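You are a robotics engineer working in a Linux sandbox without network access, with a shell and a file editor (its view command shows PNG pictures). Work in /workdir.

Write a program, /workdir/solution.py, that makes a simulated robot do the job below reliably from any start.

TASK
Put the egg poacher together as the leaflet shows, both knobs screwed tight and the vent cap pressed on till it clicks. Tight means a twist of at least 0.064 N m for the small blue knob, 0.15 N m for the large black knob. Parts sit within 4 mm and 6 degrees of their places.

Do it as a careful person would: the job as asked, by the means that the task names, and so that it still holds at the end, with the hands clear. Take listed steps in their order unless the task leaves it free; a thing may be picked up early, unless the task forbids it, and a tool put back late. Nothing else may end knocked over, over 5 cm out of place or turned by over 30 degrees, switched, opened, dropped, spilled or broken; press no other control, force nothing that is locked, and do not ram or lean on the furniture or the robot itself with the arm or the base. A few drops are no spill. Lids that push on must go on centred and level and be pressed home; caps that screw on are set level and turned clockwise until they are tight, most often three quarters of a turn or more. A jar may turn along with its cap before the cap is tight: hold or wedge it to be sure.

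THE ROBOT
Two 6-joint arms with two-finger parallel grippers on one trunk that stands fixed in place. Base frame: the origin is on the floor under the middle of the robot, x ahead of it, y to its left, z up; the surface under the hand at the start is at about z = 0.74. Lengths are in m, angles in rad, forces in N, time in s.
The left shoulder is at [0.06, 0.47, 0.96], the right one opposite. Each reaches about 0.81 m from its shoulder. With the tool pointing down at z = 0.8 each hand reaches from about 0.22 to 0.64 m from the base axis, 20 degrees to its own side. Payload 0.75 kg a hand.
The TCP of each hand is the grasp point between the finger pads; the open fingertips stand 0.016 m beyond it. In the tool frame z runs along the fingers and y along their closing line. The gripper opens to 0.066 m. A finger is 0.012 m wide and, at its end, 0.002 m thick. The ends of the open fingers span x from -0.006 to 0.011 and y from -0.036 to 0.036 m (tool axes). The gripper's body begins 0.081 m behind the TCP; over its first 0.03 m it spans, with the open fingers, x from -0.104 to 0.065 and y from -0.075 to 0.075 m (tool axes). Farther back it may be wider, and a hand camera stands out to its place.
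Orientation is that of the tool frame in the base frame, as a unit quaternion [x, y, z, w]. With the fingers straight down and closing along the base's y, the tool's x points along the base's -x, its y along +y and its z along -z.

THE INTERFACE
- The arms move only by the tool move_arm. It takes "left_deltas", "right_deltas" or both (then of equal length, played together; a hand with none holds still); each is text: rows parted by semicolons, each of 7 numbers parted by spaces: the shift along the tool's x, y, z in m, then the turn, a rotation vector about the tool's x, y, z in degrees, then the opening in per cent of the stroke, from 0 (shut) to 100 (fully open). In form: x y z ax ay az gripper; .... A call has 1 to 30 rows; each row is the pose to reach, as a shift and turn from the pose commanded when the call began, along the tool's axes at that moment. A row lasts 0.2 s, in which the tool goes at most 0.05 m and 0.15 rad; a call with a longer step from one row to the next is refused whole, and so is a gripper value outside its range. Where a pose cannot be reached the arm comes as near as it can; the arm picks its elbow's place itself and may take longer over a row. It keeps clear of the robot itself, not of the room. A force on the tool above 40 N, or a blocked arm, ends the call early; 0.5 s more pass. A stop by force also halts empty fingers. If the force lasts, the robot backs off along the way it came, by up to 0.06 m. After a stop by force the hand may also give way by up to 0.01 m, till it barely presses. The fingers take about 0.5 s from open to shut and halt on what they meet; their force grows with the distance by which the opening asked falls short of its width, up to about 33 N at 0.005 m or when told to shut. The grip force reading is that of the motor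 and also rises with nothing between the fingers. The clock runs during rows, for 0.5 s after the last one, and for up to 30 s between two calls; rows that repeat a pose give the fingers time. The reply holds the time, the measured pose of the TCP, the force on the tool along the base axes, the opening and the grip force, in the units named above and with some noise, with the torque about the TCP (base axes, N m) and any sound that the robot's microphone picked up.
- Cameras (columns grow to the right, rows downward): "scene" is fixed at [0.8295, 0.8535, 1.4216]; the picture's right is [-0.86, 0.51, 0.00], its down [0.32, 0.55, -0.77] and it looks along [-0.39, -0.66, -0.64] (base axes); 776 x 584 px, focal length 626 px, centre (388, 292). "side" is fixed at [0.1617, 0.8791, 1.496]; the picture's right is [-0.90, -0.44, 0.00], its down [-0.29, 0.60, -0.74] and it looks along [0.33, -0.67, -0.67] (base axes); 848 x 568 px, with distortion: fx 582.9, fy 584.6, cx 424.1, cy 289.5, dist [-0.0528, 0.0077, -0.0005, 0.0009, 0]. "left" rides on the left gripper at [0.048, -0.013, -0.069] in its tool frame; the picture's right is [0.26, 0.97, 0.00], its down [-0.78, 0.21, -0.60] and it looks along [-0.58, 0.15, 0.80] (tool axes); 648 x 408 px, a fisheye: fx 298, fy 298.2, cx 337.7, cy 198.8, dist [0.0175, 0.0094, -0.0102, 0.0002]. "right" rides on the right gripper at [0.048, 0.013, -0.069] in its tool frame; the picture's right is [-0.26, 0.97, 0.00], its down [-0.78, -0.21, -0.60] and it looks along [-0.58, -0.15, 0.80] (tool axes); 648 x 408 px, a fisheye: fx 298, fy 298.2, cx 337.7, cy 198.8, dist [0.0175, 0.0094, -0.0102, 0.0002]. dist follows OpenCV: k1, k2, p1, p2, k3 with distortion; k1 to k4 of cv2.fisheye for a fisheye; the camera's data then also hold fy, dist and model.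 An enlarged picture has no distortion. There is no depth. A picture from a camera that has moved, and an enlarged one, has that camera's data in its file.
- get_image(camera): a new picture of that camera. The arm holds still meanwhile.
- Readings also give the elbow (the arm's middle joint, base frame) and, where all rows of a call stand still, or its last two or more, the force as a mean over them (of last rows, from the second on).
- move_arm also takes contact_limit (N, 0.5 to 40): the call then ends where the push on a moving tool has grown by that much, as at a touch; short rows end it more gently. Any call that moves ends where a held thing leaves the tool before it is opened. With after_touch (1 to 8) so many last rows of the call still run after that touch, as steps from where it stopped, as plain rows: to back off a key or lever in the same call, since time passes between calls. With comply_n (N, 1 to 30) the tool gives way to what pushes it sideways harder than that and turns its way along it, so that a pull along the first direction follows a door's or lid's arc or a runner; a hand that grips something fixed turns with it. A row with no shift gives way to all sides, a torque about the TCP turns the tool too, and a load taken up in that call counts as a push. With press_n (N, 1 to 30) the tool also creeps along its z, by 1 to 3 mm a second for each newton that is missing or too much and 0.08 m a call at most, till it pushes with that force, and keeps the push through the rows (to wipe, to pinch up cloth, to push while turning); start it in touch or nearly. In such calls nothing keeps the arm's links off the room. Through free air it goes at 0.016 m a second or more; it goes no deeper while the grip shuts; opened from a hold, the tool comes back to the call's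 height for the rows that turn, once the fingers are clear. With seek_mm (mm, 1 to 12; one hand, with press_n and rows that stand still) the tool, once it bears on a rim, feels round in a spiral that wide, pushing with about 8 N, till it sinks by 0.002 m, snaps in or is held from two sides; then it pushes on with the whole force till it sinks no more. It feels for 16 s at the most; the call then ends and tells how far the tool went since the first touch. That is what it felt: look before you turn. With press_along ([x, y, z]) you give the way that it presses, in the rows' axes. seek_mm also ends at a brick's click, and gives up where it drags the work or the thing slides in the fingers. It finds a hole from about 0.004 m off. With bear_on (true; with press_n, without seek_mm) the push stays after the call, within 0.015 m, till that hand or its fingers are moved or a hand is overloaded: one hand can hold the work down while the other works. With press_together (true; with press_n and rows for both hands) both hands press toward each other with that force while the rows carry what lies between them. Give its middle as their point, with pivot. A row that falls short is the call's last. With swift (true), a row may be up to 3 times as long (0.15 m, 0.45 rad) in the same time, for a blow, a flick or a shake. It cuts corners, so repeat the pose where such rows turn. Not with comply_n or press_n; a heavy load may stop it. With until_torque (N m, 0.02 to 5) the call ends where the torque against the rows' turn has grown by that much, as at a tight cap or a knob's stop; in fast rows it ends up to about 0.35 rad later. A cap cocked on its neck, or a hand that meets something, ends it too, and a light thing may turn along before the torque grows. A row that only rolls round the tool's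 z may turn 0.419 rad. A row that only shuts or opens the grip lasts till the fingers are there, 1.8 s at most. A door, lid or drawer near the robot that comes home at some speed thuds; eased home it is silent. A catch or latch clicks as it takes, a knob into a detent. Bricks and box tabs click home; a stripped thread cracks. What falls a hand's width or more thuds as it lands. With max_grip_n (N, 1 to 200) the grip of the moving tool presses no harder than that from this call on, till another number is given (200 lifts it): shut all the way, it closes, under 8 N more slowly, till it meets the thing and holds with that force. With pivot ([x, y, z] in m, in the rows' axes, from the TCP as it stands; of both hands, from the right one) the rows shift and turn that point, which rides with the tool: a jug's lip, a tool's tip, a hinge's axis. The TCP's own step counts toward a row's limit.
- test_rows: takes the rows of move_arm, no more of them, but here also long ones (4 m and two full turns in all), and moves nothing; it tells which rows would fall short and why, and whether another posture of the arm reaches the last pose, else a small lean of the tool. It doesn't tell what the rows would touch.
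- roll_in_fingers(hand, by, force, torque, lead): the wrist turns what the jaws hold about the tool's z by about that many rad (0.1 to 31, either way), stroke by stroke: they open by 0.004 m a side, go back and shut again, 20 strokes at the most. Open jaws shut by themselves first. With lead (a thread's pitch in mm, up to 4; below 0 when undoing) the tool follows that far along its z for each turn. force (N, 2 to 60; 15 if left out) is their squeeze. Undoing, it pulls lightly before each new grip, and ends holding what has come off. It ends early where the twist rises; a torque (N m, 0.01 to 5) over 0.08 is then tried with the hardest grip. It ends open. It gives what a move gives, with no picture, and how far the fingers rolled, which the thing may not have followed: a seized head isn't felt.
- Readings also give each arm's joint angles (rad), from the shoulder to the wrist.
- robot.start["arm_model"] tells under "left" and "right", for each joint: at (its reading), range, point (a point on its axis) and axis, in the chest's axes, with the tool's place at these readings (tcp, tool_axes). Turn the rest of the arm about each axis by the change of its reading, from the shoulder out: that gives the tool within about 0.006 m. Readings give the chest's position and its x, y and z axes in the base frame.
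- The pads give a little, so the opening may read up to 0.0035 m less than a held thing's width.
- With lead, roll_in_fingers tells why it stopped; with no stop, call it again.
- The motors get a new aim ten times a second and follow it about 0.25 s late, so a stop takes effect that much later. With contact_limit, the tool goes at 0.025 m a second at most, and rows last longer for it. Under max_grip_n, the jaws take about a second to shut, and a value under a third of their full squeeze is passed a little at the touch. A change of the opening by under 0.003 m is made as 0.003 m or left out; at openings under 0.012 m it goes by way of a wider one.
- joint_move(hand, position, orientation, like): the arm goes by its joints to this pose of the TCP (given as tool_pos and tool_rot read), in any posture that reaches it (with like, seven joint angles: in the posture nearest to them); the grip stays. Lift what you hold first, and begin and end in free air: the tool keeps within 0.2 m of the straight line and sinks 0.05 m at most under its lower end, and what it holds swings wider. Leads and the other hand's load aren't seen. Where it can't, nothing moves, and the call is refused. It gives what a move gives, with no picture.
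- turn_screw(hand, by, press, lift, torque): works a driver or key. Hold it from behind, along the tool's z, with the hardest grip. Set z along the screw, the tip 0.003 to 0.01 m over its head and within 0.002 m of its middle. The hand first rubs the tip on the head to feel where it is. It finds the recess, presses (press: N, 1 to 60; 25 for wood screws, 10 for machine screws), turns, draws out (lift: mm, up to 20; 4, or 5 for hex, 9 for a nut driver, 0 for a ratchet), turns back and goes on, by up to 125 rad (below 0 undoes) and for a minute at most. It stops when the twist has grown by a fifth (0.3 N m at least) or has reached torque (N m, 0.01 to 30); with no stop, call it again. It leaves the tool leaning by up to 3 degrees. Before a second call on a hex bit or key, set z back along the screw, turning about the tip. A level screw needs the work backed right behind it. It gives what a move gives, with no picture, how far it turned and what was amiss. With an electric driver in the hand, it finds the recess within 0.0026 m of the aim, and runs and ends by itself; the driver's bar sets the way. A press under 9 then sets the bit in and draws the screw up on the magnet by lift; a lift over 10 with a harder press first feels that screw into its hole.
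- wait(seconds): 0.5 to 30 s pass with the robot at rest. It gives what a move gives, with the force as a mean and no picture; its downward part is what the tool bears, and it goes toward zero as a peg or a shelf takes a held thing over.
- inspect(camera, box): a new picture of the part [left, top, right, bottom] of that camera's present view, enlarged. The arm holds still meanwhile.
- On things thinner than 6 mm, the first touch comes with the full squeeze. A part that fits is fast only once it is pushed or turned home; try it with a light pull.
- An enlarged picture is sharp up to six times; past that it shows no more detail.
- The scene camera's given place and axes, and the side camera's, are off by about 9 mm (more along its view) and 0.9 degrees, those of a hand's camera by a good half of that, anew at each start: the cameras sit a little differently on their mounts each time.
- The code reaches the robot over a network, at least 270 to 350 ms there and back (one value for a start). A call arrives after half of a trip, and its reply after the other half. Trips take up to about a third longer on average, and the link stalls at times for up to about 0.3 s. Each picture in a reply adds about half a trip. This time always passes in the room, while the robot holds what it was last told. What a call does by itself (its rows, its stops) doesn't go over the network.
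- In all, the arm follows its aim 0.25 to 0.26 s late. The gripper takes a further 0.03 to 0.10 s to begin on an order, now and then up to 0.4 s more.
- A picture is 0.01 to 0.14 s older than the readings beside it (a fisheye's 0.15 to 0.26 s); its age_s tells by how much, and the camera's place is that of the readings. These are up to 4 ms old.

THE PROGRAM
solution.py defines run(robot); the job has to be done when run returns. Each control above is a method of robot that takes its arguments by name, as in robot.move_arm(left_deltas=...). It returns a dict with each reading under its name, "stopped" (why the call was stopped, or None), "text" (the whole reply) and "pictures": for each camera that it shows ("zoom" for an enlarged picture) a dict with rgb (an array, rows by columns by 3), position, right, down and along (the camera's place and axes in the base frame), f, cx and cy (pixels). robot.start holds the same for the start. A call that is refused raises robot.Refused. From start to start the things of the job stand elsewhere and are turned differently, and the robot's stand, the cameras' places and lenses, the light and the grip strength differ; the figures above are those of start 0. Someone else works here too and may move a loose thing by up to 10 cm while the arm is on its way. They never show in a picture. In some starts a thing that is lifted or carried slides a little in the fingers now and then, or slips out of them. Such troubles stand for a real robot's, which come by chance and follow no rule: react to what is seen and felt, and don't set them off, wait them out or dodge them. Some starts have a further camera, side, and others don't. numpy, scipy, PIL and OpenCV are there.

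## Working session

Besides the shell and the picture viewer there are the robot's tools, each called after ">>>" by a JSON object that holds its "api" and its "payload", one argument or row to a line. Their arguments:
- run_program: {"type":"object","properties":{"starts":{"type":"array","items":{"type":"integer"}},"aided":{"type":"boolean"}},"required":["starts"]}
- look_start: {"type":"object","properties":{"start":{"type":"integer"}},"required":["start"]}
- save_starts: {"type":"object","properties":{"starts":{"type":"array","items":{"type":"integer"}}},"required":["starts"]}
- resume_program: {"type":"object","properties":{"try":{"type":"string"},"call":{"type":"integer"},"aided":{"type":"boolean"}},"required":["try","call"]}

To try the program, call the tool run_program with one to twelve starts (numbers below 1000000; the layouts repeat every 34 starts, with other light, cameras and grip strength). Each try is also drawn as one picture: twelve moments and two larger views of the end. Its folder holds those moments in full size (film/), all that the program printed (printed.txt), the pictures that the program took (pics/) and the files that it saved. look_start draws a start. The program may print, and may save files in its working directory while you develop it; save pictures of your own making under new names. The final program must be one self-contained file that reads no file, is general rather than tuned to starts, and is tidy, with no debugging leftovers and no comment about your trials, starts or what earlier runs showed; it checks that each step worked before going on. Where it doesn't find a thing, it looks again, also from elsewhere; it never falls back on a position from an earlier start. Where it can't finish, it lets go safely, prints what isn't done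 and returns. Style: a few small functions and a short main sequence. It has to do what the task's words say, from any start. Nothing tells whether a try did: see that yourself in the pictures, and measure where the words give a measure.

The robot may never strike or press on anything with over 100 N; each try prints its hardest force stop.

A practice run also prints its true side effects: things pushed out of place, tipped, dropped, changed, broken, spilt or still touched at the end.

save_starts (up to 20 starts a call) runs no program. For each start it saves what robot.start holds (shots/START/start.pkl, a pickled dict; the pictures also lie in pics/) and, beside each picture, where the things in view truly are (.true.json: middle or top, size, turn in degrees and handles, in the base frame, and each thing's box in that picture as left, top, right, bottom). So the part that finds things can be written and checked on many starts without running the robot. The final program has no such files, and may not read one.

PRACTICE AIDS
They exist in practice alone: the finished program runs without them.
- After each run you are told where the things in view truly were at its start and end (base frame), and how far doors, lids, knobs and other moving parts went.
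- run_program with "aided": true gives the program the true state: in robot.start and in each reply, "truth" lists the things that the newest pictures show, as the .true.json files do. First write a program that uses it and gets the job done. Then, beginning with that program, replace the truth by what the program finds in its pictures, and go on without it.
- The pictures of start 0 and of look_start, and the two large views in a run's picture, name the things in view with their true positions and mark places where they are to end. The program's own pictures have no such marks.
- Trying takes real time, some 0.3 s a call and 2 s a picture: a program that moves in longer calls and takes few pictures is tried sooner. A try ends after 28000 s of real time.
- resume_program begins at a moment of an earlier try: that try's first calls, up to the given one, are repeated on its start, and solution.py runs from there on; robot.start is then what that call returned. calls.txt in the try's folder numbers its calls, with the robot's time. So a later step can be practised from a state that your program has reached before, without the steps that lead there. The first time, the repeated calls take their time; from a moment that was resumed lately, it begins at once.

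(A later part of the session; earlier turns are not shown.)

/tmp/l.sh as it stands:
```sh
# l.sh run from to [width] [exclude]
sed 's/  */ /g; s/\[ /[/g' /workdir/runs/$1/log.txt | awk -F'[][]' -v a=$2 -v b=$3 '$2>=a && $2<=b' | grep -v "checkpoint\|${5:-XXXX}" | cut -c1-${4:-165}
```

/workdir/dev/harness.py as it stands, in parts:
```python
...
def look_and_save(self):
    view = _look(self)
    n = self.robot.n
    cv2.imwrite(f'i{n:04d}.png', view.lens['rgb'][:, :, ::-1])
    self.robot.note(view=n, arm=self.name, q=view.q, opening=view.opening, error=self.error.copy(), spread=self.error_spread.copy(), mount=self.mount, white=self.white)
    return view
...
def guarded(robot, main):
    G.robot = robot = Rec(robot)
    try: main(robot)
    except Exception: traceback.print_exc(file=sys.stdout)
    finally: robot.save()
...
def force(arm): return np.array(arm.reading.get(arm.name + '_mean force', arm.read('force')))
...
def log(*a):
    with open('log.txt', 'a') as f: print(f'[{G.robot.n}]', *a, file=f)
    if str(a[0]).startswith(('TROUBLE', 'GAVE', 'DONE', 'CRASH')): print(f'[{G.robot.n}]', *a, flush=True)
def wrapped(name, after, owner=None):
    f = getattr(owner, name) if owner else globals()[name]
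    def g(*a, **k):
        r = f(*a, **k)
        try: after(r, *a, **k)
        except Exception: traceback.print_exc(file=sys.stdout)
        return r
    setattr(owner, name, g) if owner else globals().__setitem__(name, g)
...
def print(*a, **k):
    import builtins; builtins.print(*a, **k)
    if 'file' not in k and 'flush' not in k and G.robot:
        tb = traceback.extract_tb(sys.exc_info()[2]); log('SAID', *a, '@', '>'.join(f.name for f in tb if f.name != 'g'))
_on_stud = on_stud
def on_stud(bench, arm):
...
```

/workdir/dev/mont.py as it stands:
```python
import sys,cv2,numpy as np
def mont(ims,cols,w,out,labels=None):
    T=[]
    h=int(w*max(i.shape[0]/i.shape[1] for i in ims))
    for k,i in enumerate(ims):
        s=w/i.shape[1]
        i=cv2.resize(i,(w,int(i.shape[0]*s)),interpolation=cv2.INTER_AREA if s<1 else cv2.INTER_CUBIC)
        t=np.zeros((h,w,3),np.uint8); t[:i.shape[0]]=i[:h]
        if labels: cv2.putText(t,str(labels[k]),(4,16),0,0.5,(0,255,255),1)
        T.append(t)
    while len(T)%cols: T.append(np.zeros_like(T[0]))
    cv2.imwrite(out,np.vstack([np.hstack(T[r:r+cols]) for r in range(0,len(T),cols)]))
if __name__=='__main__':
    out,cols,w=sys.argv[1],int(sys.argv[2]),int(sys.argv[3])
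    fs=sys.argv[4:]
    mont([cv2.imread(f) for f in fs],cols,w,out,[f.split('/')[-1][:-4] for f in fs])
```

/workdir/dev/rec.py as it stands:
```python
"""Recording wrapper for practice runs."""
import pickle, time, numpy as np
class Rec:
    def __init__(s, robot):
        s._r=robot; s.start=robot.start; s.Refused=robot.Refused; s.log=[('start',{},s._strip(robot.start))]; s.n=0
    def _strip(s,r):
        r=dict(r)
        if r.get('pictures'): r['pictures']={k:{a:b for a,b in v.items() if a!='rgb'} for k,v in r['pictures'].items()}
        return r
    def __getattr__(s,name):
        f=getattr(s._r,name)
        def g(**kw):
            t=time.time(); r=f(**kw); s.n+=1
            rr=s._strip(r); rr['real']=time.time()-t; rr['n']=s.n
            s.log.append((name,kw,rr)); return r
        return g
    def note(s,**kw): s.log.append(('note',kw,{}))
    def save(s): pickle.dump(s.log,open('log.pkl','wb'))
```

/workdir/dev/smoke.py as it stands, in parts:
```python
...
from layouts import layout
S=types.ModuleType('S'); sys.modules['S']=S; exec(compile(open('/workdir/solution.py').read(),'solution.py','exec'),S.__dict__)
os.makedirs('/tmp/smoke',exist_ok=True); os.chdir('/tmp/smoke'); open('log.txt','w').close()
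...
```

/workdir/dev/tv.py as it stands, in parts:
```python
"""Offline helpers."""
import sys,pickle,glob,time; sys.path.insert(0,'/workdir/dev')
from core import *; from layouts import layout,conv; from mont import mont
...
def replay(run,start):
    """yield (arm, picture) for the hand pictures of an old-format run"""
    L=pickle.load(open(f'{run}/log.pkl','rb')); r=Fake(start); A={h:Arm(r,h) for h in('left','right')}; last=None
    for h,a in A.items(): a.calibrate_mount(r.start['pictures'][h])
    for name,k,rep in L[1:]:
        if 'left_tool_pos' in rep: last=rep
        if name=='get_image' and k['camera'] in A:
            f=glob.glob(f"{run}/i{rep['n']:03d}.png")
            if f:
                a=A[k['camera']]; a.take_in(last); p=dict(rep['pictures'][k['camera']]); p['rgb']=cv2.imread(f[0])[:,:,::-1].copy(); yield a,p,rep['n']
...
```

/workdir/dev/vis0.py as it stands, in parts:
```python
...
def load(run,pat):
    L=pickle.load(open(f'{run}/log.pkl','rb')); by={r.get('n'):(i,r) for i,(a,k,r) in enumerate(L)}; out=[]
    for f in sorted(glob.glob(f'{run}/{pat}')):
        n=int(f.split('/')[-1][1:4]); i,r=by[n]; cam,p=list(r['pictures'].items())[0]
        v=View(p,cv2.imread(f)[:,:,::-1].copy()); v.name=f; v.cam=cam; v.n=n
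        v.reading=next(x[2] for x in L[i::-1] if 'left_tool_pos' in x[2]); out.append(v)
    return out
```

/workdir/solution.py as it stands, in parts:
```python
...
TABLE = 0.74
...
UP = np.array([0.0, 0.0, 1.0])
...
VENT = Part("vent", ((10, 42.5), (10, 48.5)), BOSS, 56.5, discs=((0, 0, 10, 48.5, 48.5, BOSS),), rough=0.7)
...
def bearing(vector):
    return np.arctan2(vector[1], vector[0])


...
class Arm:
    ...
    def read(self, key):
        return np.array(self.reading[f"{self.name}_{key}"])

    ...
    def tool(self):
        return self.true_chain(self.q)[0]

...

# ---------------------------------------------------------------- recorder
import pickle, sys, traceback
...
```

>>> {"api": "run_program", "payload": {
  "starts": [306,307,308,309,310,311,312,313,314,315,316,317]
}}

```text
start 306: the program ran to its end; ended at 1199 s after 581 calls; force stops 0; side effects: none; picture: runs/027_start306/film.png
truly, at the start (base frame, m): poacher pan middle [0.562, -0.054, 0.771], turned -44.0 degrees; cup carrier middle [0.522, 0.284, 0.751], turned -72.0 degrees; yellow poaching cup middle [0.301, 0.448, 0.764], turned -86.0 degrees; yellow poaching cup middle [0.438, 0.561, 0.764], turned -35.0 degrees; yellow poaching cup middle [0.598, 0.499, 0.764], turned 111.0 degrees; yellow poaching cup middle [0.662, 0.208, 0.764], turned 161.0 degrees; glass poacher lid middle [0.524, -0.227, 0.771], turned -130.0 degrees; black heat collar middle [0.298, -0.385, 0.744], turned -69.0 degrees; small blue knob middle [0.301, 0.312, 0.75], turned -117.0 degrees; large black knob middle [0.569, -0.46, 0.754], turned -161.0 degrees; red vent cap middle [0.736, -0.286, 0.748], turned 10.0 degrees
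truly, at the end (base frame, m): poacher pan middle [0.363, -0.017, 0.771], turned -35.0 degrees; cup carrier middle [0.305, 0.023, 0.797], turned -124.0 degrees; yellow poaching cup middle [0.295, 0.077, 0.787], turned 102.0 degrees; yellow poaching cup middle [0.36, 0.035, 0.787], turned 12.0 degrees; yellow poaching cup middle [0.317, -0.032, 0.787], turned -80.0 degrees; yellow poaching cup middle [0.251, 0.013, 0.787], turned -170.0 degrees; glass poacher lid middle [0.305, 0.021, 0.827], turned -35.0 degrees; black heat collar middle [0.305, 0.02, 0.846], turned -18.0 degrees; small blue knob middle [0.305, 0.023, 0.812], turned 23.0 degrees; large black knob middle [0.305, 0.021, 0.865], turned 58.0 degrees; red vent cap middle [0.351, -0.011, 0.852], turned 143.0 degrees
The egg poacher is put together.

start 307: the program ran to its end; ended at 1841 s after 786 calls; force stops 0; side effects: none; picture: runs/027_start307/film.png
truly, at the start (base frame, m): poacher pan middle [0.563, 0.017, 0.771], turned -29.0 degrees; cup carrier middle [0.515, 0.325, 0.751], turned -70.0 degrees; yellow poaching cup middle [0.342, 0.52, 0.764], turned 135.0 degrees; yellow poaching cup middle [0.477, 0.523, 0.764], turned -89.0 degrees; yellow poaching cup middle [0.711, 0.501, 0.764], turned 69.0 degrees; yellow poaching cup middle [0.667, 0.248, 0.764], turned 171.0 degrees; glass poacher lid middle [0.528, -0.149, 0.771], turned -116.0 degrees; black heat collar middle [0.644, -0.373, 0.744], turned 91.0 degrees; small blue knob middle [0.265, 0.126, 0.75], turned 83.0 degrees; large black knob middle [0.423, -0.411, 0.754], turned 35.0 degrees; red vent cap middle [0.581, -0.391, 0.748], turned -122.0 degrees
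truly, at the end (base frame, m): poacher pan middle [0.395, 0.011, 0.771], turned -21.0 degrees; cup carrier middle [0.329, 0.035, 0.797], turned -112.0 degrees; yellow poaching cup middle [0.342, 0.52, 0.764], turned 135.0 degrees; yellow poaching cup middle [0.477, 0.523, 0.764], turned -89.0 degrees; yellow poaching cup middle [0.711, 0.501, 0.764], turned 69.0 degrees; yellow poaching cup middle [0.667, 0.248, 0.764], turned 171.0 degrees; glass poacher lid middle [0.528, -0.149, 0.771], turned -116.0 degrees; black heat collar middle [0.644, -0.373, 0.744], turned 91.0 degrees; small blue knob middle [0.195, 0.086, 0.75], turned 88.0 degrees; large black knob middle [0.423, -0.411, 0.754], turned 35.0 degrees; red vent cap middle [0.581, -0.391, 0.748], turned -122.0 degrees
Trying again, as the blue knob is not as it was.
Trying again, as no grip reaches the blue knob.
Trying again, as the blue knob is nowhere in sight.
Trying again, as no grip reaches the blue knob.
Trying again, as no grip reaches the blue knob.
Trying again, as no grip reaches the blue knob.
Trying again, as the blue knob is nowhere in sight.
Trying again, as no grip reaches the blue knob.
Trying again, as the blue knob could not be handled.
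Trying again, as no grip reaches the blue knob.
Trying again, as no grip reaches the blue knob.
Trying again, as no grip reaches the blue knob.
Trying again, as no grip reaches the blue knob.
Trying again, as no grip reaches the blue knob.
Trying again, as no grip reaches the blue knob.
Trying again, as the blue knob is nowhere in sight.
Trying again, as no grip reaches the blue knob.
Not done, as the blue knob could not be handled. Not fitted: collar, black knob, cup, blue knob, cup, cup, cup, vent cap, lid.

start 308: the program ran to its end; ended at 1240 s after 607 calls; force stops 0; side effects: none; picture: runs/027_start308/film.png
truly, at the start (base frame, m): poacher pan middle [0.628, -0.11, 0.771], turned -34.0 degrees; cup carrier middle [0.512, 0.183, 0.751], turned -83.0 degrees; yellow poaching cup middle [0.299, 0.255, 0.764], turned 87.0 degrees; yellow poaching cup middle [0.432, 0.349, 0.764], turned -102.0 degrees; yellow poaching cup middle [0.582, 0.428, 0.764], turned 87.0 degrees; yellow poaching cup middle [0.677, 0.111, 0.764], turned 175.0 degrees; glass poacher lid middle [0.503, -0.272, 0.771], turned -134.0 degrees; black heat collar middle [0.424, -0.581, 0.744], turned 102.0 degrees; small blue knob middle [0.345, 0.023, 0.75], turned -86.0 degrees; large black knob middle [0.543, -0.49, 0.754], turned 110.0 degrees; red vent cap middle [0.755, -0.508, 0.748], turned 153.0 degrees
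truly, at the end (base frame, m): poacher pan middle [0.379, -0.003, 0.771], turned -29.0 degrees; cup carrier middle [0.318, 0.032, 0.797], turned -119.0 degrees; yellow poaching cup middle [0.302, 0.085, 0.787], turned 107.0 degrees; yellow poaching cup middle [0.37, 0.047, 0.787], turned 16.0 degrees; yellow poaching cup middle [0.333, -0.021, 0.787], turned -73.0 degrees; yellow poaching cup middle [0.265, 0.016, 0.787], turned -163.0 degrees; glass poacher lid middle [0.318, 0.031, 0.827], turned -30.0 degrees; black heat collar middle [0.318, 0.03, 0.846], turned -178.0 degrees; small blue knob middle [0.318, 0.032, 0.812], turned 113.0 degrees; large black knob middle [0.318, 0.031, 0.865], turned -39.0 degrees; red vent cap middle [0.366, 0.002, 0.852], turned -52.0 degrees
Trying again, as the blue knob is not as it was.
Trying again, as the cup is not as it was.
The egg poacher is put together.

start 309: the program ran to its end; ended at 1235 s after 614 calls; force stops 0; side effects: none; picture: runs/027_start309/film.png
truly, at the start (base frame, m): poacher pan middle [0.578, -0.059, 0.771], turned -34.0 degrees; cup carrier middle [0.546, 0.246, 0.751], turned -83.0 degrees; yellow poaching cup middle [0.309, 0.193, 0.764], turned 80.0 degrees; yellow poaching cup middle [0.442, 0.453, 0.764], turned 82.0 degrees; yellow poaching cup middle [0.575, 0.445, 0.764], turned 29.0 degrees; yellow poaching cup middle [0.645, 0.115, 0.764], turned 180.0 degrees; glass poacher lid middle [0.52, -0.27, 0.771], turned -130.0 degrees; black heat collar middle [0.312, -0.454, 0.744], turned 41.0 degrees; small blue knob middle [0.322, 0.087, 0.75], turned 133.0 degrees; large black knob middle [0.533, -0.479, 0.754], turned -85.0 degrees; red vent cap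 middle [0.694, -0.465, 0.748], turned -124.0 degrees
truly, at the end (base frame, m): poacher pan middle [0.373, -0.009, 0.771], turned -31.0 degrees; cup carrier middle [0.313, 0.028, 0.797], turned -121.0 degrees; yellow poaching cup middle [0.3, 0.082, 0.787], turned 104.0 degrees; yellow poaching cup middle [0.367, 0.042, 0.787], turned 15.0 degrees; yellow poaching cup middle [0.327, -0.025, 0.787], turned -76.0 degrees; yellow poaching cup middle [0.259, 0.015, 0.787], turned -165.0 degrees; glass poacher lid middle [0.313, 0.026, 0.827], turned -32.0 degrees; black heat collar middle [0.313, 0.026, 0.846], turned 107.0 degrees; small blue knob middle [0.313, 0.028, 0.812], turned -88.0 degrees; large black knob middle [0.313, 0.026, 0.865], turned 116.0 degrees; red vent cap middle [0.36, -0.004, 0.852], turned 32.0 degrees
The egg poacher is put together.

start 310: the program ran to its end; ended at 1304 s after 692 calls; force stops 0; side effects: none; picture: runs/027_start310/film.png
truly, at the start (base frame, m): poacher pan middle [0.578, -0.11, 0.771], turned -34.0 degrees; cup carrier middle [0.448, 0.183, 0.751], turned -101.0 degrees; yellow poaching cup middle [0.365, 0.413, 0.764], turned 57.0 degrees; yellow poaching cup middle [0.515, 0.419, 0.764], turned 104.0 degrees; yellow poaching cup middle [0.697, 0.396, 0.764], turned -136.0 degrees; yellow poaching cup middle [0.643, 0.122, 0.764], turned 157.0 degrees; glass poacher lid middle [0.567, -0.312, 0.771], turned -112.0 degrees; black heat collar middle [0.471, -0.545, 0.744], turned -102.0 degrees; small blue knob middle [0.309, 0.028, 0.75], turned -119.0 degrees; large black knob middle [0.626, -0.502, 0.754], turned 162.0 degrees; red vent cap middle [0.626, -0.599, 0.748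], turned 64.0 degrees
truly, at the end (base frame, m): poacher pan middle [0.382, -0.009, 0.771], turned -32.0 degrees; cup carrier middle [0.322, 0.029, 0.797], turned -123.0 degrees; yellow poaching cup middle [0.311, 0.082, 0.788], turned 103.0 degrees; yellow poaching cup middle [0.378, 0.04, 0.787], turned 10.0 degrees; yellow poaching cup middle [0.333, -0.026, 0.788], turned -78.0 degrees; yellow poaching cup middle [0.374, 0.04, 0.811], turned -179.0 degrees; glass poacher lid middle [0.567, -0.312, 0.771], turned -112.0 degrees; black heat collar middle [0.471, -0.545, 0.744], turned -102.0 degrees; small blue knob middle [0.322, 0.029, 0.812], turned 43.0 degrees; large black knob middle [0.626, -0.502, 0.754], turned 162.0 degrees; red vent cap middle [0.626, -0.599, 0.748], turned 64.0 degrees
Trying again, as the blue knob is not as it was.
Trying again, as the left arm was stopped: stopped in row 20 (left hand): the held thing left the tool; the commanded pose is now the measured one.
Trying again, as the cup is nowhere in sight.
Trying again, as the cup is nowhere in sight.
Trying again, as the cup is nowhere in sight.
Trying again, as the cup is nowhere in sight.
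Trying again, as the cup is nowhere in sight.
Trying again, as the cup is nowhere in sight.
Trying again, as the cup is nowhere in sight.
Not done, as the cup could not be handled. Not fitted: collar, cup, black knob, lid, vent cap.

start 311: the program ran to its end; ended at 1187 s after 577 calls; force stops 0; side effects: none; picture: runs/027_start311/film.png
truly, at the start (base frame, m): poacher pan middle [0.578, -0.159, 0.771], turned -34.0 degrees; cup carrier middle [0.484, 0.108, 0.751], turned -89.0 degrees; yellow poaching cup middle [0.402, 0.352, 0.764], turned 149.0 degrees; yellow poaching cup middle [0.521, 0.325, 0.764], turned -120.0 degrees; yellow poaching cup middle [0.695, 0.34, 0.764], turned -68.0 degrees; yellow poaching cup middle [0.641, 0.065, 0.764], turned -172.0 degrees; glass poacher lid middle [0.517, -0.405, 0.771], turned -140.0 degrees; black heat collar middle [0.303, -0.25, 0.744], turned 174.0 degrees; small blue knob middle [0.266, 0.169, 0.75], turned 92.0 degrees; large black knob middle [0.507, -0.598, 0.754], turned 91.0 degrees; red vent cap middle [0.711, -0.41, 0.748], turned -82.0 degrees
truly, at the end (base frame, m): poacher pan middle [0.37, -0.01, 0.771], turned -33.0 degrees; cup carrier middle [0.311, 0.029, 0.797], turned -126.0 degrees; yellow poaching cup middle [0.302, 0.083, 0.787], turned 99.0 degrees; yellow poaching cup middle [0.366, 0.038, 0.787], turned 8.0 degrees; yellow poaching cup middle [0.257, 0.02, 0.787], turned -169.0 degrees; yellow poaching cup middle [0.32, -0.025, 0.787], turned -78.0 degrees; glass poacher lid middle [0.312, 0.027, 0.827], turned -34.0 degrees; black heat collar middle [0.312, 0.027, 0.846], turned -169.0 degrees; small blue knob middle [0.311, 0.029, 0.812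], turned -113.0 degrees; large black knob middle [0.312, 0.027, 0.865], turned -40.0 degrees; red vent cap middle [0.358, -0.004, 0.852], turned 57.0 degrees
The egg poacher is put together.

start 312: the program ran to its end; ended at 1064 s after 586 calls; force stops 0; side effects: none; picture: runs/027_start312/film.png
truly, at the start (base frame, m): poacher pan middle [0.555, -0.062, 0.771], turned -33.0 degrees; cup carrier middle [0.419, 0.248, 0.751], turned -65.0 degrees; yellow poaching cup middle [0.371, 0.478, 0.764], turned -41.0 degrees; yellow poaching cup middle [0.562, 0.498, 0.764], turned 16.0 degrees; yellow poaching cup middle [0.63, 0.343, 0.764], turned 175.0 degrees; yellow poaching cup middle [0.615, 0.14, 0.764], turned -168.0 degrees; glass poacher lid middle [0.552, -0.283, 0.771], turned -128.0 degrees; black heat collar middle [0.22, -0.206, 0.744], turned -159.0 degrees; small blue knob middle [0.308, -0.024, 0.75], turned -113.0 degrees; large black knob middle [0.629, -0.475, 0.754], turned -75.0 degrees; red vent cap middle [0.478, -0.478, 0.748], turned -166.0 degrees
truly, at the end (base frame, m): poacher pan middle [0.381, -0.009, 0.771], turned -30.0 degrees; cup carrier middle [0.32, 0.028, 0.797], turned -118.0 degrees; yellow poaching cup middle [0.304, 0.08, 0.787], turned 106.0 degrees; yellow poaching cup middle [0.373, 0.043, 0.787], turned 17.0 degrees; yellow poaching cup middle [0.266, 0.011, 0.787], turned -164.0 degrees; yellow poaching cup middle [0.336, -0.025, 0.787], turned -71.0 degrees; glass poacher lid middle [0.318, 0.027, 0.827], turned -31.0 degrees; black heat collar middle [0.224, -0.226, 0.744], turned -165.0 degrees; small blue knob middle [0.32, 0.028, 0.812], turned 42.0 degrees; large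 black knob middle [0.629, -0.475, 0.754], turned -75.0 degrees; red vent cap middle [0.478, -0.478, 0.748], turned -166.0 degrees
Trying again, as the blue knob is not as it was.
Trying again, as the collar is not in the hand.
Trying again, as the collar is not in the hand.
Trying again, as the collar is not in the hand.
Trying again, as the collar is not in the hand.
Trying again, as the collar is not in the hand.
Trying again, as the collar is not in the hand.
Trying again, as the collar is not in the hand.
Trying again, as the collar is not in the hand.
Not done, as the collar could not be handled. Not fitted: collar, black knob, vent cap.

start 313: the program ran to its end; ended at 1232 s after 598 calls; force stops 0; side effects: none; picture: runs/027_start313/film.png
truly, at the start (base frame, m): poacher pan middle [0.578, -0.176, 0.771], turned -37.0 degrees; cup carrier middle [0.515, 0.125, 0.751], turned -70.0 degrees; yellow poaching cup middle [0.352, 0.317, 0.764], turned 21.0 degrees; yellow poaching cup middle [0.461, 0.326, 0.764], turned 67.0 degrees; yellow poaching cup middle [0.654, 0.285, 0.764], turned -177.0 degrees; yellow poaching cup middle [0.657, 0.037, 0.764], turned 163.0 degrees; glass poacher lid middle [0.583, -0.37, 0.771], turned -125.0 degrees; black heat collar middle [0.48, -0.656, 0.744], turned -133.0 degrees; small blue knob middle [0.545, 0.288, 0.75], turned -1.0 degrees; large black knob middle [0.38, -0.436, 0.754], turned -23.0 degrees; red vent cap middle [0.367, -0.512, 0.748], turned 152.0 degrees
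truly, at the end (base frame, m): poacher pan middle [0.37, -0.013, 0.771], turned -37.0 degrees; cup carrier middle [0.313, 0.029, 0.797], turned -125.0 degrees; yellow poaching cup middle [0.304, 0.083, 0.787], turned 100.0 degrees; yellow poaching cup middle [0.368, 0.039, 0.787], turned 10.0 degrees; yellow poaching cup middle [0.259, 0.02, 0.787], turned -174.0 degrees; yellow poaching cup middle [0.323, -0.025, 0.787], turned -81.0 degrees; glass poacher lid middle [0.313, 0.028, 0.827], turned -37.0 degrees; black heat collar middle [0.313, 0.029, 0.846], turned -39.0 degrees; small blue knob middle [0.313, 0.029, 0.812], turned 94.0 degrees; large black knob middle [0.313, 0.028, 0.865], turned -177.0 degrees; red vent cap middle [0.358, -0.005, 0.852], turned -57.0 degrees
Trying again, as the cup is not as it was.
The egg poacher is put together.

start 314: the program ran to its end; ended at 1289 s after 607 calls; force stops 0; side effects: none; picture: runs/027_start314/film.png
truly, at the start (base frame, m): poacher pan middle [0.578, -0.06, 0.771], turned -34.0 degrees; cup carrier middle [0.474, 0.253, 0.751], turned -41.0 degrees; yellow poaching cup middle [0.456, 0.486, 0.764], turned -60.0 degrees; yellow poaching cup middle [0.653, 0.476, 0.764], turned -16.0 degrees; yellow poaching cup middle [0.664, 0.28, 0.764], turned -177.0 degrees; yellow poaching cup middle [0.66, 0.129, 0.764], turned 179.0 degrees; glass poacher lid middle [0.52, -0.27, 0.771], turned -130.0 degrees; black heat collar middle [0.636, -0.514, 0.744], turned -110.0 degrees; small blue knob middle [0.29, -0.044, 0.75], turned -110.0 degrees; large black knob middle [0.281, -0.375, 0.754], turned 76.0 degrees; red vent cap middle [0.483, -0.447, 0.748], turned 166.0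 degrees
truly, at the end (base frame, m): poacher pan middle [0.384, -0.011, 0.771], turned -31.0 degrees; cup carrier middle [0.323, 0.024, 0.797], turned -30.0 degrees; yellow poaching cup middle [0.309, 0.077, 0.787], turned 104.0 degrees; yellow poaching cup middle [0.377, 0.038, 0.787], turned 14.0 degrees; yellow poaching cup middle [0.27, 0.011, 0.787], turned -166.0 degrees; yellow poaching cup middle [0.338, -0.029, 0.787], turned -75.0 degrees; glass poacher lid middle [0.324, 0.025, 0.827], turned -29.0 degrees; black heat collar middle [0.324, 0.025, 0.846], turned -40.0 degrees; small blue knob middle [0.323, 0.024, 0.812], turned -20.0 degrees; large black knob middle [0.324, 0.025, 0.865], turned -101.0 degrees; red vent cap middle [0.373, -0.002, 0.852], turned -47.0 degrees
The egg poacher is put together.

start 315: the program ran to its end; ended at 1130 s after 572 calls; force stops 0; side effects: none; picture: runs/027_start315/film.png
truly, at the start (base frame, m): poacher pan middle [0.556, -0.086, 0.771], turned -24.0 degrees; cup carrier middle [0.565, 0.225, 0.751], turned -70.0 degrees; yellow poaching cup middle [0.417, 0.452, 0.764], turned -9.0 degrees; yellow poaching cup middle [0.612, 0.43, 0.764], turned -178.0 degrees; yellow poaching cup middle [0.702, 0.325, 0.764], turned 173.0 degrees; yellow poaching cup middle [0.704, 0.13, 0.764], turned 175.0 degrees; glass poacher lid middle [0.557, -0.263, 0.771], turned -127.0 degrees; black heat collar middle [0.269, -0.362, 0.744], turned -27.0 degrees; small blue knob middle [0.39, 0.21, 0.75], turned -93.0 degrees; large black knob middle [0.664, -0.502, 0.754], turned -36.0 degrees; red vent cap middle [0.59, -0.516, 0.748], turned 59.0 degrees
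truly, at the end (base frame, m): poacher pan middle [0.384, 0.001, 0.771], turned -23.0 degrees; cup carrier middle [0.319, 0.028, 0.797], turned -111.0 degrees; yellow poaching cup middle [0.369, 0.05, 0.787], turned 27.0 degrees; yellow poaching cup middle [0.297, 0.078, 0.787], turned 113.0 degrees; yellow poaching cup middle [0.341, -0.022, 0.787], turned -65.0 degrees; yellow poaching cup middle [0.269, 0.006, 0.787], turned -159.0 degrees; glass poacher lid middle [0.32, 0.029, 0.827], turned -23.0 degrees; black heat collar middle [0.32, 0.029, 0.846], turned 9.0 degrees; small blue knob middle [0.319, 0.028, 0.812], turned 46.0 degrees; large black knob middle [0.32, 0.029, 0.865], turned -177.0 degrees; red vent cap middle [0.372, 0.008, 0.852], turned -144.0 degrees
The egg poacher is put together.

start 316: the program ran to its end; ended at 1490 s after 751 calls; force stops 0; side effects: none; picture: runs/027_start316/film.png
truly, at the start (base frame, m): poacher pan middle [0.369, -0.007, 0.771], turned -99.0 degrees; cup carrier middle [0.515, 0.325, 0.751], turned -70.0 degrees; yellow poaching cup middle [0.322, 0.437, 0.764], turned 179.0 degrees; yellow poaching cup middle [0.31, 0.268, 0.764], turned -140.0 degrees; yellow poaching cup middle [0.514, 0.555, 0.764], turned 24.0 degrees; yellow poaching cup middle [0.563, -0.005, 0.764], turned -22.0 degrees; glass poacher lid middle [0.658, -0.251, 0.771], turned -23.0 degrees; black heat collar middle [0.365, -0.398, 0.744], turned 130.0 degrees; small blue knob middle [0.587, 0.115, 0.75], turned -36.0 degrees; large black knob middle [0.31, -0.248, 0.754], turned 67.0 degrees; red vent cap middle [0.493, -0.356, 0.748], turned -161.0 degrees
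truly, at the end (base frame, m): poacher pan middle [0.317, -0.042, 0.771], turned -87.0 degrees; cup carrier middle [0.314, 0.029, 0.797], turned -86.0 degrees; yellow poaching cup middle [0.272, 0.064, 0.787], turned 142.0 degrees; yellow poaching cup middle [0.355, -0.009, 0.787], turned -41.0 degrees; yellow poaching cup middle [0.35, 0.07, 0.787], turned 49.0 degrees; yellow poaching cup middle [0.278, -0.014, 0.787], turned -132.0 degrees; glass poacher lid middle [0.314, 0.026, 0.827], turned -86.0 degrees; black heat collar middle [0.314, 0.026, 0.846], turned 165.0 degrees; small blue knob middle [0.314, 0.029, 0.812], turned 100.0 degrees; large black knob middle [0.314, 0.026, 0.865], turned -140.0 degrees; red vent cap middle [0.318, -0.03, 0.852], turned -68.0 degrees
Trying again, as the left arm was stopped: stopped in row 14 (left hand): the held thing left the tool; the commanded pose is now the measured one.
Trying again, as the carrier is not as it was.
Trying again, as the left arm was stopped: stopped in row 4 (left hand): the held thing left the tool; the commanded pose is now the measured one.
Trying again, as the lid is not in the hand.
The egg poacher is put together.

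start 317: the program ran to its end; ended at 1098 s after 541 calls; force stops 0; side effects: none; picture: runs/027_start317/film.png
truly, at the start (base frame, m): poacher pan middle [0.577, -0.11, 0.771], turned -28.0 degrees; cup carrier middle [0.567, 0.238, 0.751], turned -74.0 degrees; yellow poaching cup middle [0.294, 0.332, 0.764], turned 154.0 degrees; yellow poaching cup middle [0.633, 0.488, 0.764], turned -17.0 degrees; yellow poaching cup middle [0.713, 0.262, 0.764], turned -165.0 degrees; yellow poaching cup middle [0.687, 0.117, 0.764], turned 175.0 degrees; glass poacher lid middle [0.594, -0.269, 0.771], turned -138.0 degrees; black heat collar middle [0.387, -0.497, 0.744], turned 65.0 degrees; small blue knob middle [0.383, 0.156, 0.75], turned -17.0 degrees; large black knob middle [0.565, -0.46, 0.754], turned 124.0 degrees; red vent cap middle [0.394, -0.335, 0.748], turned -79.0 degrees
truly, at the end (base frame, m): poacher pan middle [0.378, -0.006, 0.771], turned -30.0 degrees; cup carrier middle [0.316, 0.029, 0.797], turned -121.0 degrees; yellow poaching cup middle [0.302, 0.082, 0.787], turned 106.0 degrees; yellow poaching cup middle [0.37, 0.042, 0.787], turned 14.0 degrees; yellow poaching cup middle [0.262, 0.016, 0.787], turned -166.0 degrees; yellow poaching cup middle [0.33, -0.025, 0.787], turned -77.0 degrees; glass poacher lid middle [0.317, 0.028, 0.827], turned -29.0 degrees; black heat collar middle [0.317, 0.028, 0.846], turned 140.0 degrees; small blue knob middle [0.316, 0.029, 0.812], turned -160.0 degrees; large black knob middle [0.317, 0.028, 0.865], turned -35.0 degrees; red vent cap middle [0.366, 0.001, 0.852], turned 52.0 degrees
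The egg poacher is put together.
```

View /workdir/runs/027_start312/film.png

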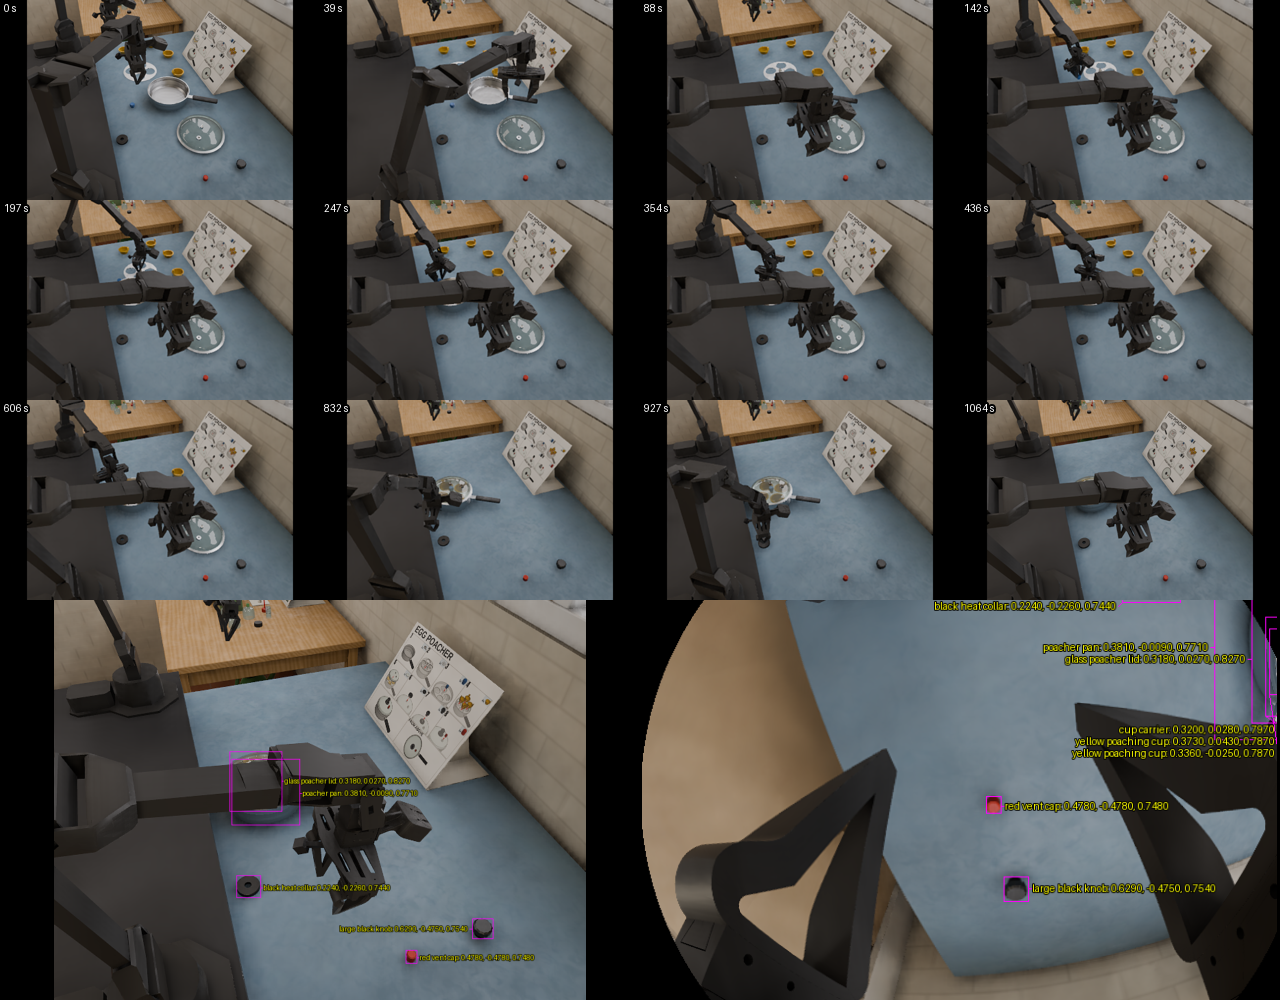

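```bash
cd /workdir; cat > dev/replay.py <<'EOF'
"""replay.py run [last call]: run the try's own code on its recorded replies, with logging; saves states and notes for tv.py."""
import sys,os,pickle,types,traceback,cv2,numpy as np
sys.path.insert(0,'/workdir/dev')
run='/workdir/runs/'+sys.argv[1]; last=int(sys.argv[2]) if len(sys.argv)>2 else 10**9
src=open(run+'/solution.py').read().split('# ---------------------------------------------------------------- recorder')[0]
if not os.path.exists(run+'/raw.pkl'): os.rename(run+'/log.pkl',run+'/raw.pkl')
L=pickle.load(open(run+'/raw.pkl','rb')); os.chdir(run); open('log.txt','w').close()
H=open('/workdir/dev/harness.py').read().split('_on_stud = on_stud')[0].replace("    cv2.imwrite(f'i{n:04d}.png', view.lens['rgb'][:, :, ::-1])\n",'')
H+='''
def angles(arm, knob): return 'q6 %.0f lag %.0f Tz %.2f Fz %.0f op %.1f' % (np.degrees(arm.q @ arm.clockwise), 1000 * (arm.command - arm.q) @ arm.clockwise, arm.read('ft_torque')[2], force(arm)[2], 1000 * arm.read('opening'))
def whole(bench): return ''
def vs_truth(part, pose): return 'at %s yaw %.0f' % ((pose[:3, 3] - TABLE * UP) * 1000, np.degrees(bearing(pose[:, 0])))
_true_of = true_of
def true_of(part, xy): return None if part is VENT or sys._getframe(1).f_code.co_name in ('vs_seat',) else (np.zeros(3), 0, 0)
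wrapped('close_on', lambda r, arm, thing: log(' closed', arm.name, thing.part.name, 'op %.1f' % (1000 * arm.read('opening')), 'tool', (arm.tool[:3, 3] - TABLE * UP) * 1000, 'lean %.0f' % np.degrees(np.arccos(min(1, -arm.tool[2, 2])))))
wrapped('on_stud', lambda r, bench, arm: log('ONSTUD', r))
_run = run
def run(robot): guarded(robot, _run)
'''
S=types.ModuleType('S'); sys.modules['S']=S; exec(compile(src+H,'replayed.py','exec'),S.__dict__)
class Done(Exception): pass
class Robot:
    class Refused(Exception): pass
    def __init__(s):
        s.i=0; s.start=dict(L[0][2]); s.start['pictures']={k:{**v,'rgb':cv2.imread(f'pics/000_{k}.png')[:,:,::-1].copy()} for k,v in s.start['pictures'].items()}; s.off=False
    def __getattr__(s,name):
        def f(**kw):
            s.i+=1
            if s.i>=len(L) or s.i>last: raise Done()
            n,k,r=L[s.i]; r=dict(r)
            if n!=name: print('DIVERGED',s.i,n,name); raise Done()
            if k!=kw and not s.off:
                a,b=([float(x) for x in next(v for kk,v in d.items() if 'deltas' in kk).replace(';',' ').split()] for d in (k,kw))
                if len(a)!=len(b) or abs(np.subtract(a,b)).max()>.05: s.off=True; print('rows differ from call',s.i)
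            if name=='get_image': r['pictures']={c:{**v,'rgb':cv2.imread(f'i{s.i:04d}.png')[:,:,::-1].copy()} for c,v in r['pictures'].items()}
            return r
        return f
S.run(Robot())
EOF
export OMP_NUM_THREADS=1; (python3 dev/replay.py 027_start312 2>&1 | tail -12 | cut -c1-200) & (python3 dev/replay.py 027_start310 2>&1 | tail -12| cut -c1-200); wait
```

```text
Trying again, as the blue knob is not as it was.
Trying again, as the collar is not in the hand.
Trying again, as the collar is not in the hand.
Trying again, as the collar is not in the hand.
Trying again, as the collar is not in the hand.
Trying again, as the collar is not in the hand.
Trying again, as the collar is not in the hand.
Trying again, as the collar is not in the hand.
Trying again, as the collar is not in the hand.
Not done, as the collar could not be handled. Not fitted: collar, black knob, vent cap.
Trying again, as the blue knob is not as it was.
Trying again, as the left arm was stopped: stopped in row 20 (left hand): the held thing left the tool; the commanded pose is now the measured one.
Trying again, as the cup is nowhere in sight.
Trying again, as the cup is nowhere in sight.
Trying again, as the cup is nowhere in sight.
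Trying again, as the cup is nowhere in sight.
Trying again, as the cup is nowhere in sight.
Trying again, as the cup is nowhere in sight.
Trying again, as the cup is nowhere in sight.
Not done, as the cup could not be handled. Not fitted: collar, cup, black knob, lid, vent cap.
```

```bash
cd /workdir; n=$(grep "INSTALLED lid" runs/027_start312/log.txt | head -1 | sed 's/^\[\([0-9]*\)\].*/\1/'); bash /tmp/l.sh 027_start312 $n $((n+75)) 200 | head -60
```

```text
[393] sight r lid slack 3 True m 0.51 s 0.67 at [320.3 28.5 56.9] yaw -31 votes 0.30
[393] sight r pan slack 3 False m 0.00 s 0.00 at [320.9 27.8 0. ] yaw -31 votes 0.02
[393] INSTALLED lid t 757
[395] sight r collar slack 30 True m 0.80 s 1.00 at [220.4 -205.2 1.4] yaw 0 
[397] sight r collar slack 5 True m 0.66 s 1.00 at [220.9 -205.4 1.6] yaw 0 
[399] sight r collar slack 2 True m 0.61 s 0.96 at [220.4 -205.4 2. ] yaw 0 
[401] ! right hand out of reach, approached as far as the arm can: row 1 (row 1: the arm would meet the robot's body; short by 0.004 m and 0.0 rad)
[402] ! right hand out of reach, approached as far as the arm can: row 1 (row 1: the arm would meet the robot's body; short by 0.006 m and 0.0 rad)
[403] ! right hand out of reach, approached as far as the arm can: row 1 (row 1: the arm would meet the robot's body; short by 0.006 m and 0.0 rad)
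[404] ! right hand out of reach, approached as far as the arm can: row 1 (row 1: the arm would meet the robot's body; short by 0.006 m and 0.0 rad)
[405] ! right hand out of reach, approached as far as the arm can: row 1 (row 1: the arm would meet the robot's body; short by 0.006 m and 0.0 rad)
[406] ! right hand out of reach, approached as far as the arm can: row 1 (row 1: the arm would meet the robot's body; short by 0.006 m and 0.0 rad)
[407] SAID Trying again, as the collar is not in the hand. @ persist>assemble>install>fetch>pick>close_on>check_grip
[407] FELL collar [220.4 -207.3 740. ] at [220.4 -207.3 0. ] yaw -0
[408] ! right hand out of reach, approached as far as the arm can: row 2 (row 2: the arm would meet the robot's body; short by 0.005 m and 0.017 rad)
[408] bear 2 at [220.4 -207.4 2.4] yaw -0
[409] released at [220.2 -207.4 2.3] yaw -0
[412] sight r collar slack 130 True m 0.79 s 1.00 at [225.6 -213.2 1.5] yaw -0 
[414] sight r collar slack 130 True m 0.75 s 1.00 at [225.6 -212.7 1.4] yaw -0 
[416] sight r collar slack 130 True m 0.83 s 1.00 at [225.1 -213.2 1.4] yaw -0 
[416] POSTURE collar True level 0 tilt 0 head 0 middle [224.9 -213.1 744. ] TRUE []
[416] sight r collar slack 3 True m 0.78 s 1.00 at [225.6 -213.2 1.5] yaw -0 
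[416] sight r collar slack 3 True m 0.75 s 1.00 at [225.6 -212.7 1.4] yaw -0 
[416] sight r collar slack 3 True m 0.83 s 1.00 at [225.1 -213.2 1.4] yaw -0 
[418] sight r lid slack 6 True m 0.63 s 0.81 at [319.4 29.1 56.6] yaw -31 votes 1.15
[420] sight r collar slack 30 True m 0.81 s 1.00 at [224.8 -213. 1.7] yaw -0 
[422] sight r collar slack 5 True m 0.69 s 1.00 at [225.6 -213.3 1.6] yaw -0 
[424] sight r collar slack 2 True m 0.74 s 1.00 at [224.9 -213.4 1.9] yaw -0 
[426] ! right hand out of reach, approached as far as the arm can: row 1 (row 1: the arm would meet the robot's body; short by 0.005 m and 0.0 rad)
[427] ! right hand out of reach, approached as far as the arm can: row 1 (row 1: the arm would meet the robot's body; short by 0.006 m and 0.0 rad)
[428] ! right hand out of reach, approached as far as the arm can: row 1 (row 1: the arm would meet the robot's body; short by 0.006 m and 0.0 rad)
[429] ! right hand out of reach, approached as far as the arm can: row 1 (row 1: the arm would meet the robot's body; short by 0.006 m and 0.0 rad)
[430] ! right hand out of reach, approached as far as the arm can: row 1 (row 1: the arm would meet the robot's body; short by 0.005 m and 0.0 rad)
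[431] ! right hand out of reach, approached as far as the arm can: row 1 (row 1: the arm would meet the robot's body; short by 0.005 m and 0.0 rad)
[432] SAID Trying again, as the collar is not in the hand. @ persist>assemble>install>fetch>pick>close_on>check_grip
[432] FELL collar [224.6 -214.7 740. ] at [224.6 -214.7 0. ] yaw -0
[433] bear 2 at [224.3 -214.7 1.6] yaw -0
[434] released at [224. -215.2 1.2] yaw -0
[437] sight r collar slack 130 True m 0.79 s 1.00 at [225.2 -213.4 1.6] yaw -0 
[439] sight r collar slack 130 True m 0.77 s 1.00 at [225.2 -212.9 1.3] yaw -0 
[441] sight r collar slack 130 True m 0.79 s 1.00 at [224.6 -213.5 1.1] yaw -0 
[441] POSTURE collar True level 0 tilt 0 head 0 middle [224.4 -213.4 744. ] TRUE []
[441] sight r collar slack 3 True m 0.79 s 1.00 at [225.2 -213.4 1.6] yaw -0 
[441] sight r collar slack 3 True m 0.77 s 1.00 at [225.2 -212.9 1.4] yaw -0 
[441] sight r collar slack 3 True m 0.79 s 1.00 at [224.6 -213.5 1.1] yaw -0 
[443] sight r lid slack 6 True m 0.62 s 0.81 at [319.7 29. 56.5] yaw -31 votes 1.99
[445] sight r collar slack 30 True m 0.82 s 1.00 at [224.5 -213.5 1.9] yaw -0 
[447] sight r collar slack 5 True m 0.59 s 1.00 at [225. -213.7 1.7] yaw -0 
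[449] sight r collar slack 2 True m 0.60 s 1.00 at [224.7 -213.9 1.9] yaw -0 
[451] ! right hand out of reach, approached as far as the arm can: row 1 (row 1: the arm would meet the robot's body; short by 0.005 m and 0.017 rad)
[452] ! right hand out of reach, approached as far as the arm can: row 1 (row 1: the arm would meet the robot's body; short by 0.004 m and 0.017 rad)
[453] ! right hand out of reach, approached as far as the arm can: row 1 (row 1: the arm would meet the robot's body; short by 0.004 m and 0.017 rad)
[454] ! right hand out of reach, approached as far as the arm can: row 1 (row 1: the arm would meet the robot's body; short by 0.005 m and 0.017 rad)
[455] ! right hand out of reach, approached as far as the arm can: row 1 (row 1: the arm would meet the robot's body; short by 0.005 m and 0.017 rad)
[456] ! right hand out of reach, approached as far as the arm can: row 1 (row 1: the arm would meet the robot's body; short by 0.004 m and 0.017 rad)
[457] SAID Trying again, as the collar is not in the hand. @ persist>assemble>install>fetch>pick>close_on>check_grip
[457] FELL collar [224.9 -214.7 740. ] at [224.9 -214.7 0. ] yaw -0
[458] bear 2 at [225.1 -215. 2. ] yaw -0
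[459] released at [225.7 -215.1 2.2] yaw 0
[462] sight r collar slack 130 True m 0.71 s 1.00 at [225.3 -225.7 1.5] yaw -0 
```

```bash
cd /workdir; export OMP_NUM_THREADS=1; (python3 dev/replay.py 027_start307 330 2>&1 | tail -3 | cut -c1-200) & (python3 dev/replay.py 027_start316 2>&1 | tail -3| cut -c1-200); wait; bash /tmp/l.sh 027_start307 28 200 200 | head -70
```

```text
Trying again, as the left arm was stopped: stopped in row 4 (left hand): the held thing left the tool; the commanded pose is now the measured one.
Trying again, as the lid is not in the hand.
The egg poacher is put together.
    if s.i>=len(L) or s.i>last: raise Done()
                                ^^^^^^^^^^^^
Done
[29] carrier at [513.4 322.1 -0.4] yaw -70
[29] collar at [648.9 -371.8 0.1] yaw 0
[29] black knob at [426.7 -410.7 -0.3] yaw 0
[29] cup at [475.8 521. -0.1] yaw -88
[29] blue knob at [262.5 123.9 -0. ] yaw 0
[29] cup at [340.7 517.5 -0.1] yaw 135
[29] cup at [666.3 245. -1. ] yaw 171
[29] cup at [711. 499. -0.3] yaw 69
[29] vent cap at [585.4 -390.7 -0.7] yaw 0
[29] pan at [499.5 48.5 0.5] yaw -29
[29] lid at [531.9 -149.6 -0.5] yaw -116
[32] sight l blue knob slack 30 True m 0.62 s 1.00 at [262.8 124.3 -0.8] yaw 0 
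[34] sight l blue knob slack 5 False m 0.00 s 1.00 at [262.8 124.3 -0.8] yaw 0 
[34] SAID Trying again, as the blue knob is not as it was. @ persist>set_aside>pick>must_see
[37] sight l blue knob slack 130 True m 0.31 s 1.00 at [193. 83.2 -0.8] yaw 0 
[39] sight l blue knob slack 130 False m 0.00 s 1.00 at [193. 83.2 -0.8] yaw 0 
[41] sight l blue knob slack 130 True m 0.37 s 1.00 at [193.1 83.7 -1.3] yaw 0 
[41] POSTURE blue knob False level 0 tilt 0 head 0 middle [193.1 83.7 749.2] TRUE []
[73] sight l blue knob slack 130 True m 0.30 s 1.00 at [192.6 83.7 0. ] yaw 0 
[75] sight l blue knob slack 130 False m 0.00 s 1.00 at [192.6 83.7 0. ] yaw 0 
[77] sight l blue knob slack 130 True m 0.42 s 1.00 at [193.1 83.7 -1. ] yaw 0 
[77] POSTURE blue knob False level 0 tilt 0 head 0 middle [193.1 83.7 749.5] TRUE []
[79] sight l blue knob slack 130 True m 0.46 s 1.00 at [192.9 83.7 -0.6] yaw 0 
[81] sight l blue knob slack 130 False m 0.00 s 1.00 at [192.9 83.7 -0.6] yaw 0 
[83] sight l blue knob slack 130 True m 0.37 s 1.00 at [193.3 83.4 -1.2] yaw 0 
[83] POSTURE blue knob True level 0 tilt 0 head 0 middle [192. 82.3 750.5] TRUE []
[83] sight l blue knob slack 3 True m 0.46 s 1.00 at [192.9 83.7 -0.7] yaw 0 
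[83] sight l blue knob slack 3 False m 0.00 s 1.00 at [192.9 83.7 -0.7] yaw 0 
[83] sight l blue knob slack 3 True m 0.37 s 1.00 at [193.3 83.3 -1.2] yaw 0 
[83] SAID Trying again, as no grip reaches the blue knob. @ persist>set_aside>pick
[86] sight l blue knob slack 130 True m 0.42 s 1.00 at [192.7 83.6 -0.4] yaw 0 
[88] sight l blue knob slack 130 False m 0.00 s 1.00 at [192.7 83.6 -0.4] yaw 0 
[90] sight l blue knob slack 130 True m 0.40 s 1.00 at [193.1 83.5 -1.1] yaw 0 
[90] POSTURE blue knob False level 0 tilt 0 head 0 middle [193.1 83.5 749.4] TRUE []
[122] sight l blue knob slack 130 True m 0.35 s 1.00 at [193.1 83.6 -0.2] yaw 0 
[124] sight l blue knob slack 130 False m 0.00 s 1.00 at [193.1 83.6 -0.2] yaw 0 
[126] sight l blue knob slack 130 True m 0.53 s 1.00 at [193.3 83.3 -1.4] yaw 0 
[126] POSTURE blue knob False level 0 tilt 0 head 0 middle [193.3 83.3 749.1] TRUE []
[128] sight l blue knob slack 130 True m 0.29 s 1.00 at [192.5 83.6 -0.1] yaw 0 
[130] sight l blue knob slack 130 False m 0.00 s 1.00 at [192.5 83.6 -0.1] yaw 0 
[132] sight l blue knob slack 130 True m 0.44 s 1.00 at [193.1 83.5 -1.2] yaw 0 
[132] POSTURE blue knob False level 0 tilt 0 head 0 middle [193.1 83.5 749.3] TRUE []
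[134] sight l blue knob slack 130 False m 0.00 s 1.00 at [499.5 48.5 0. ] yaw 0 
[136] sight l blue knob slack 130 False m 0.00 s 1.00 at [499.5 48.5 0. ] yaw 0 
[138] sight l blue knob slack 130 False m 0.00 s 1.00 at [499.5 48.5 0. ] yaw 0 
[138] POSTURE blue knob False level 0 tilt 0 head 0 middle [499.5 48.5 750.5] TRUE []
[138] SAID Trying again, as the blue knob is nowhere in sight. @ persist>recover>search
[141] sight l blue knob slack 130 True m 0.41 s 1.00 at [193.1 83.5 -0.3] yaw 0 
[143] sight l blue knob slack 130 False m 0.00 s 1.00 at [193.1 83.5 -0.3] yaw 0 
[145] sight l blue knob slack 130 False m 0.23 s 1.00 at [193.1 83.5 -0.3] yaw 0 
[145] POSTURE blue knob False level 0 tilt 0 head 0 middle [193.1 83.5 750.2] TRUE []
[177] sight l blue knob slack 130 True m 0.45 s 1.00 at [192.9 83.5 -0.4] yaw 0 
[179] sight l blue knob slack 130 False m 0.00 s 1.00 at [192.9 83.5 -0.4] yaw 0 
[181] sight l blue knob slack 130 True m 0.32 s 1.00 at [193.3 83.6 -1.2] yaw 0 
[181] POSTURE blue knob True level 0 tilt 0 head 0 middle [192.8 82.9 750.5] TRUE []
[181] sight l blue knob slack 3 True m 0.45 s 1.00 at [192.9 83.5 -0.4] yaw 0 
[181] sight l blue knob slack 3 False m 0.00 s 1.00 at [192.9 83.5 -0.4] yaw 0 
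[181] sight l blue knob slack 3 True m 0.31 s 1.00 at [193.2 83.6 -1.2] yaw 0 
[181] SAID Trying again, as no grip reaches the blue knob. @ persist>set_aside>pick
[184] sight l blue knob slack 130 True m 0.33 s 1.00 at [192.5 83.8 -0.2] yaw 0 
[186] sight l blue knob slack 130 False m 0.00 s 1.00 at [192.5 83.8 -0.2] yaw 0 
[188] sight l blue knob slack 130 True m 0.45 s 1.00 at [193.4 83.2 -1.4] yaw 0 
[188] POSTURE blue knob False level 0 tilt 0 head 0 middle [193.4 83.2 749.1] TRUE []
```

```bash
cd /workdir; cat /tmp/sh.py; python3 /tmp/sh.py 027_start307 32 34 37 39 41 79
```

```text
"""sh.py run n...: views with the truth drawn (green)"""
import sys; sys.path.insert(0,'/workdir/dev')
from tv import *
run='runs/'+sys.argv[1]; ns=list(map(int,sys.argv[2:])); ims=[]
for n,a,v in views(run,only=ns):
    im=canvas(v,mask=False); cv2.putText(im,str(n),(5,20),0,.7,(0,0,255),2); ims.append(im)
grid(ims,2)
```

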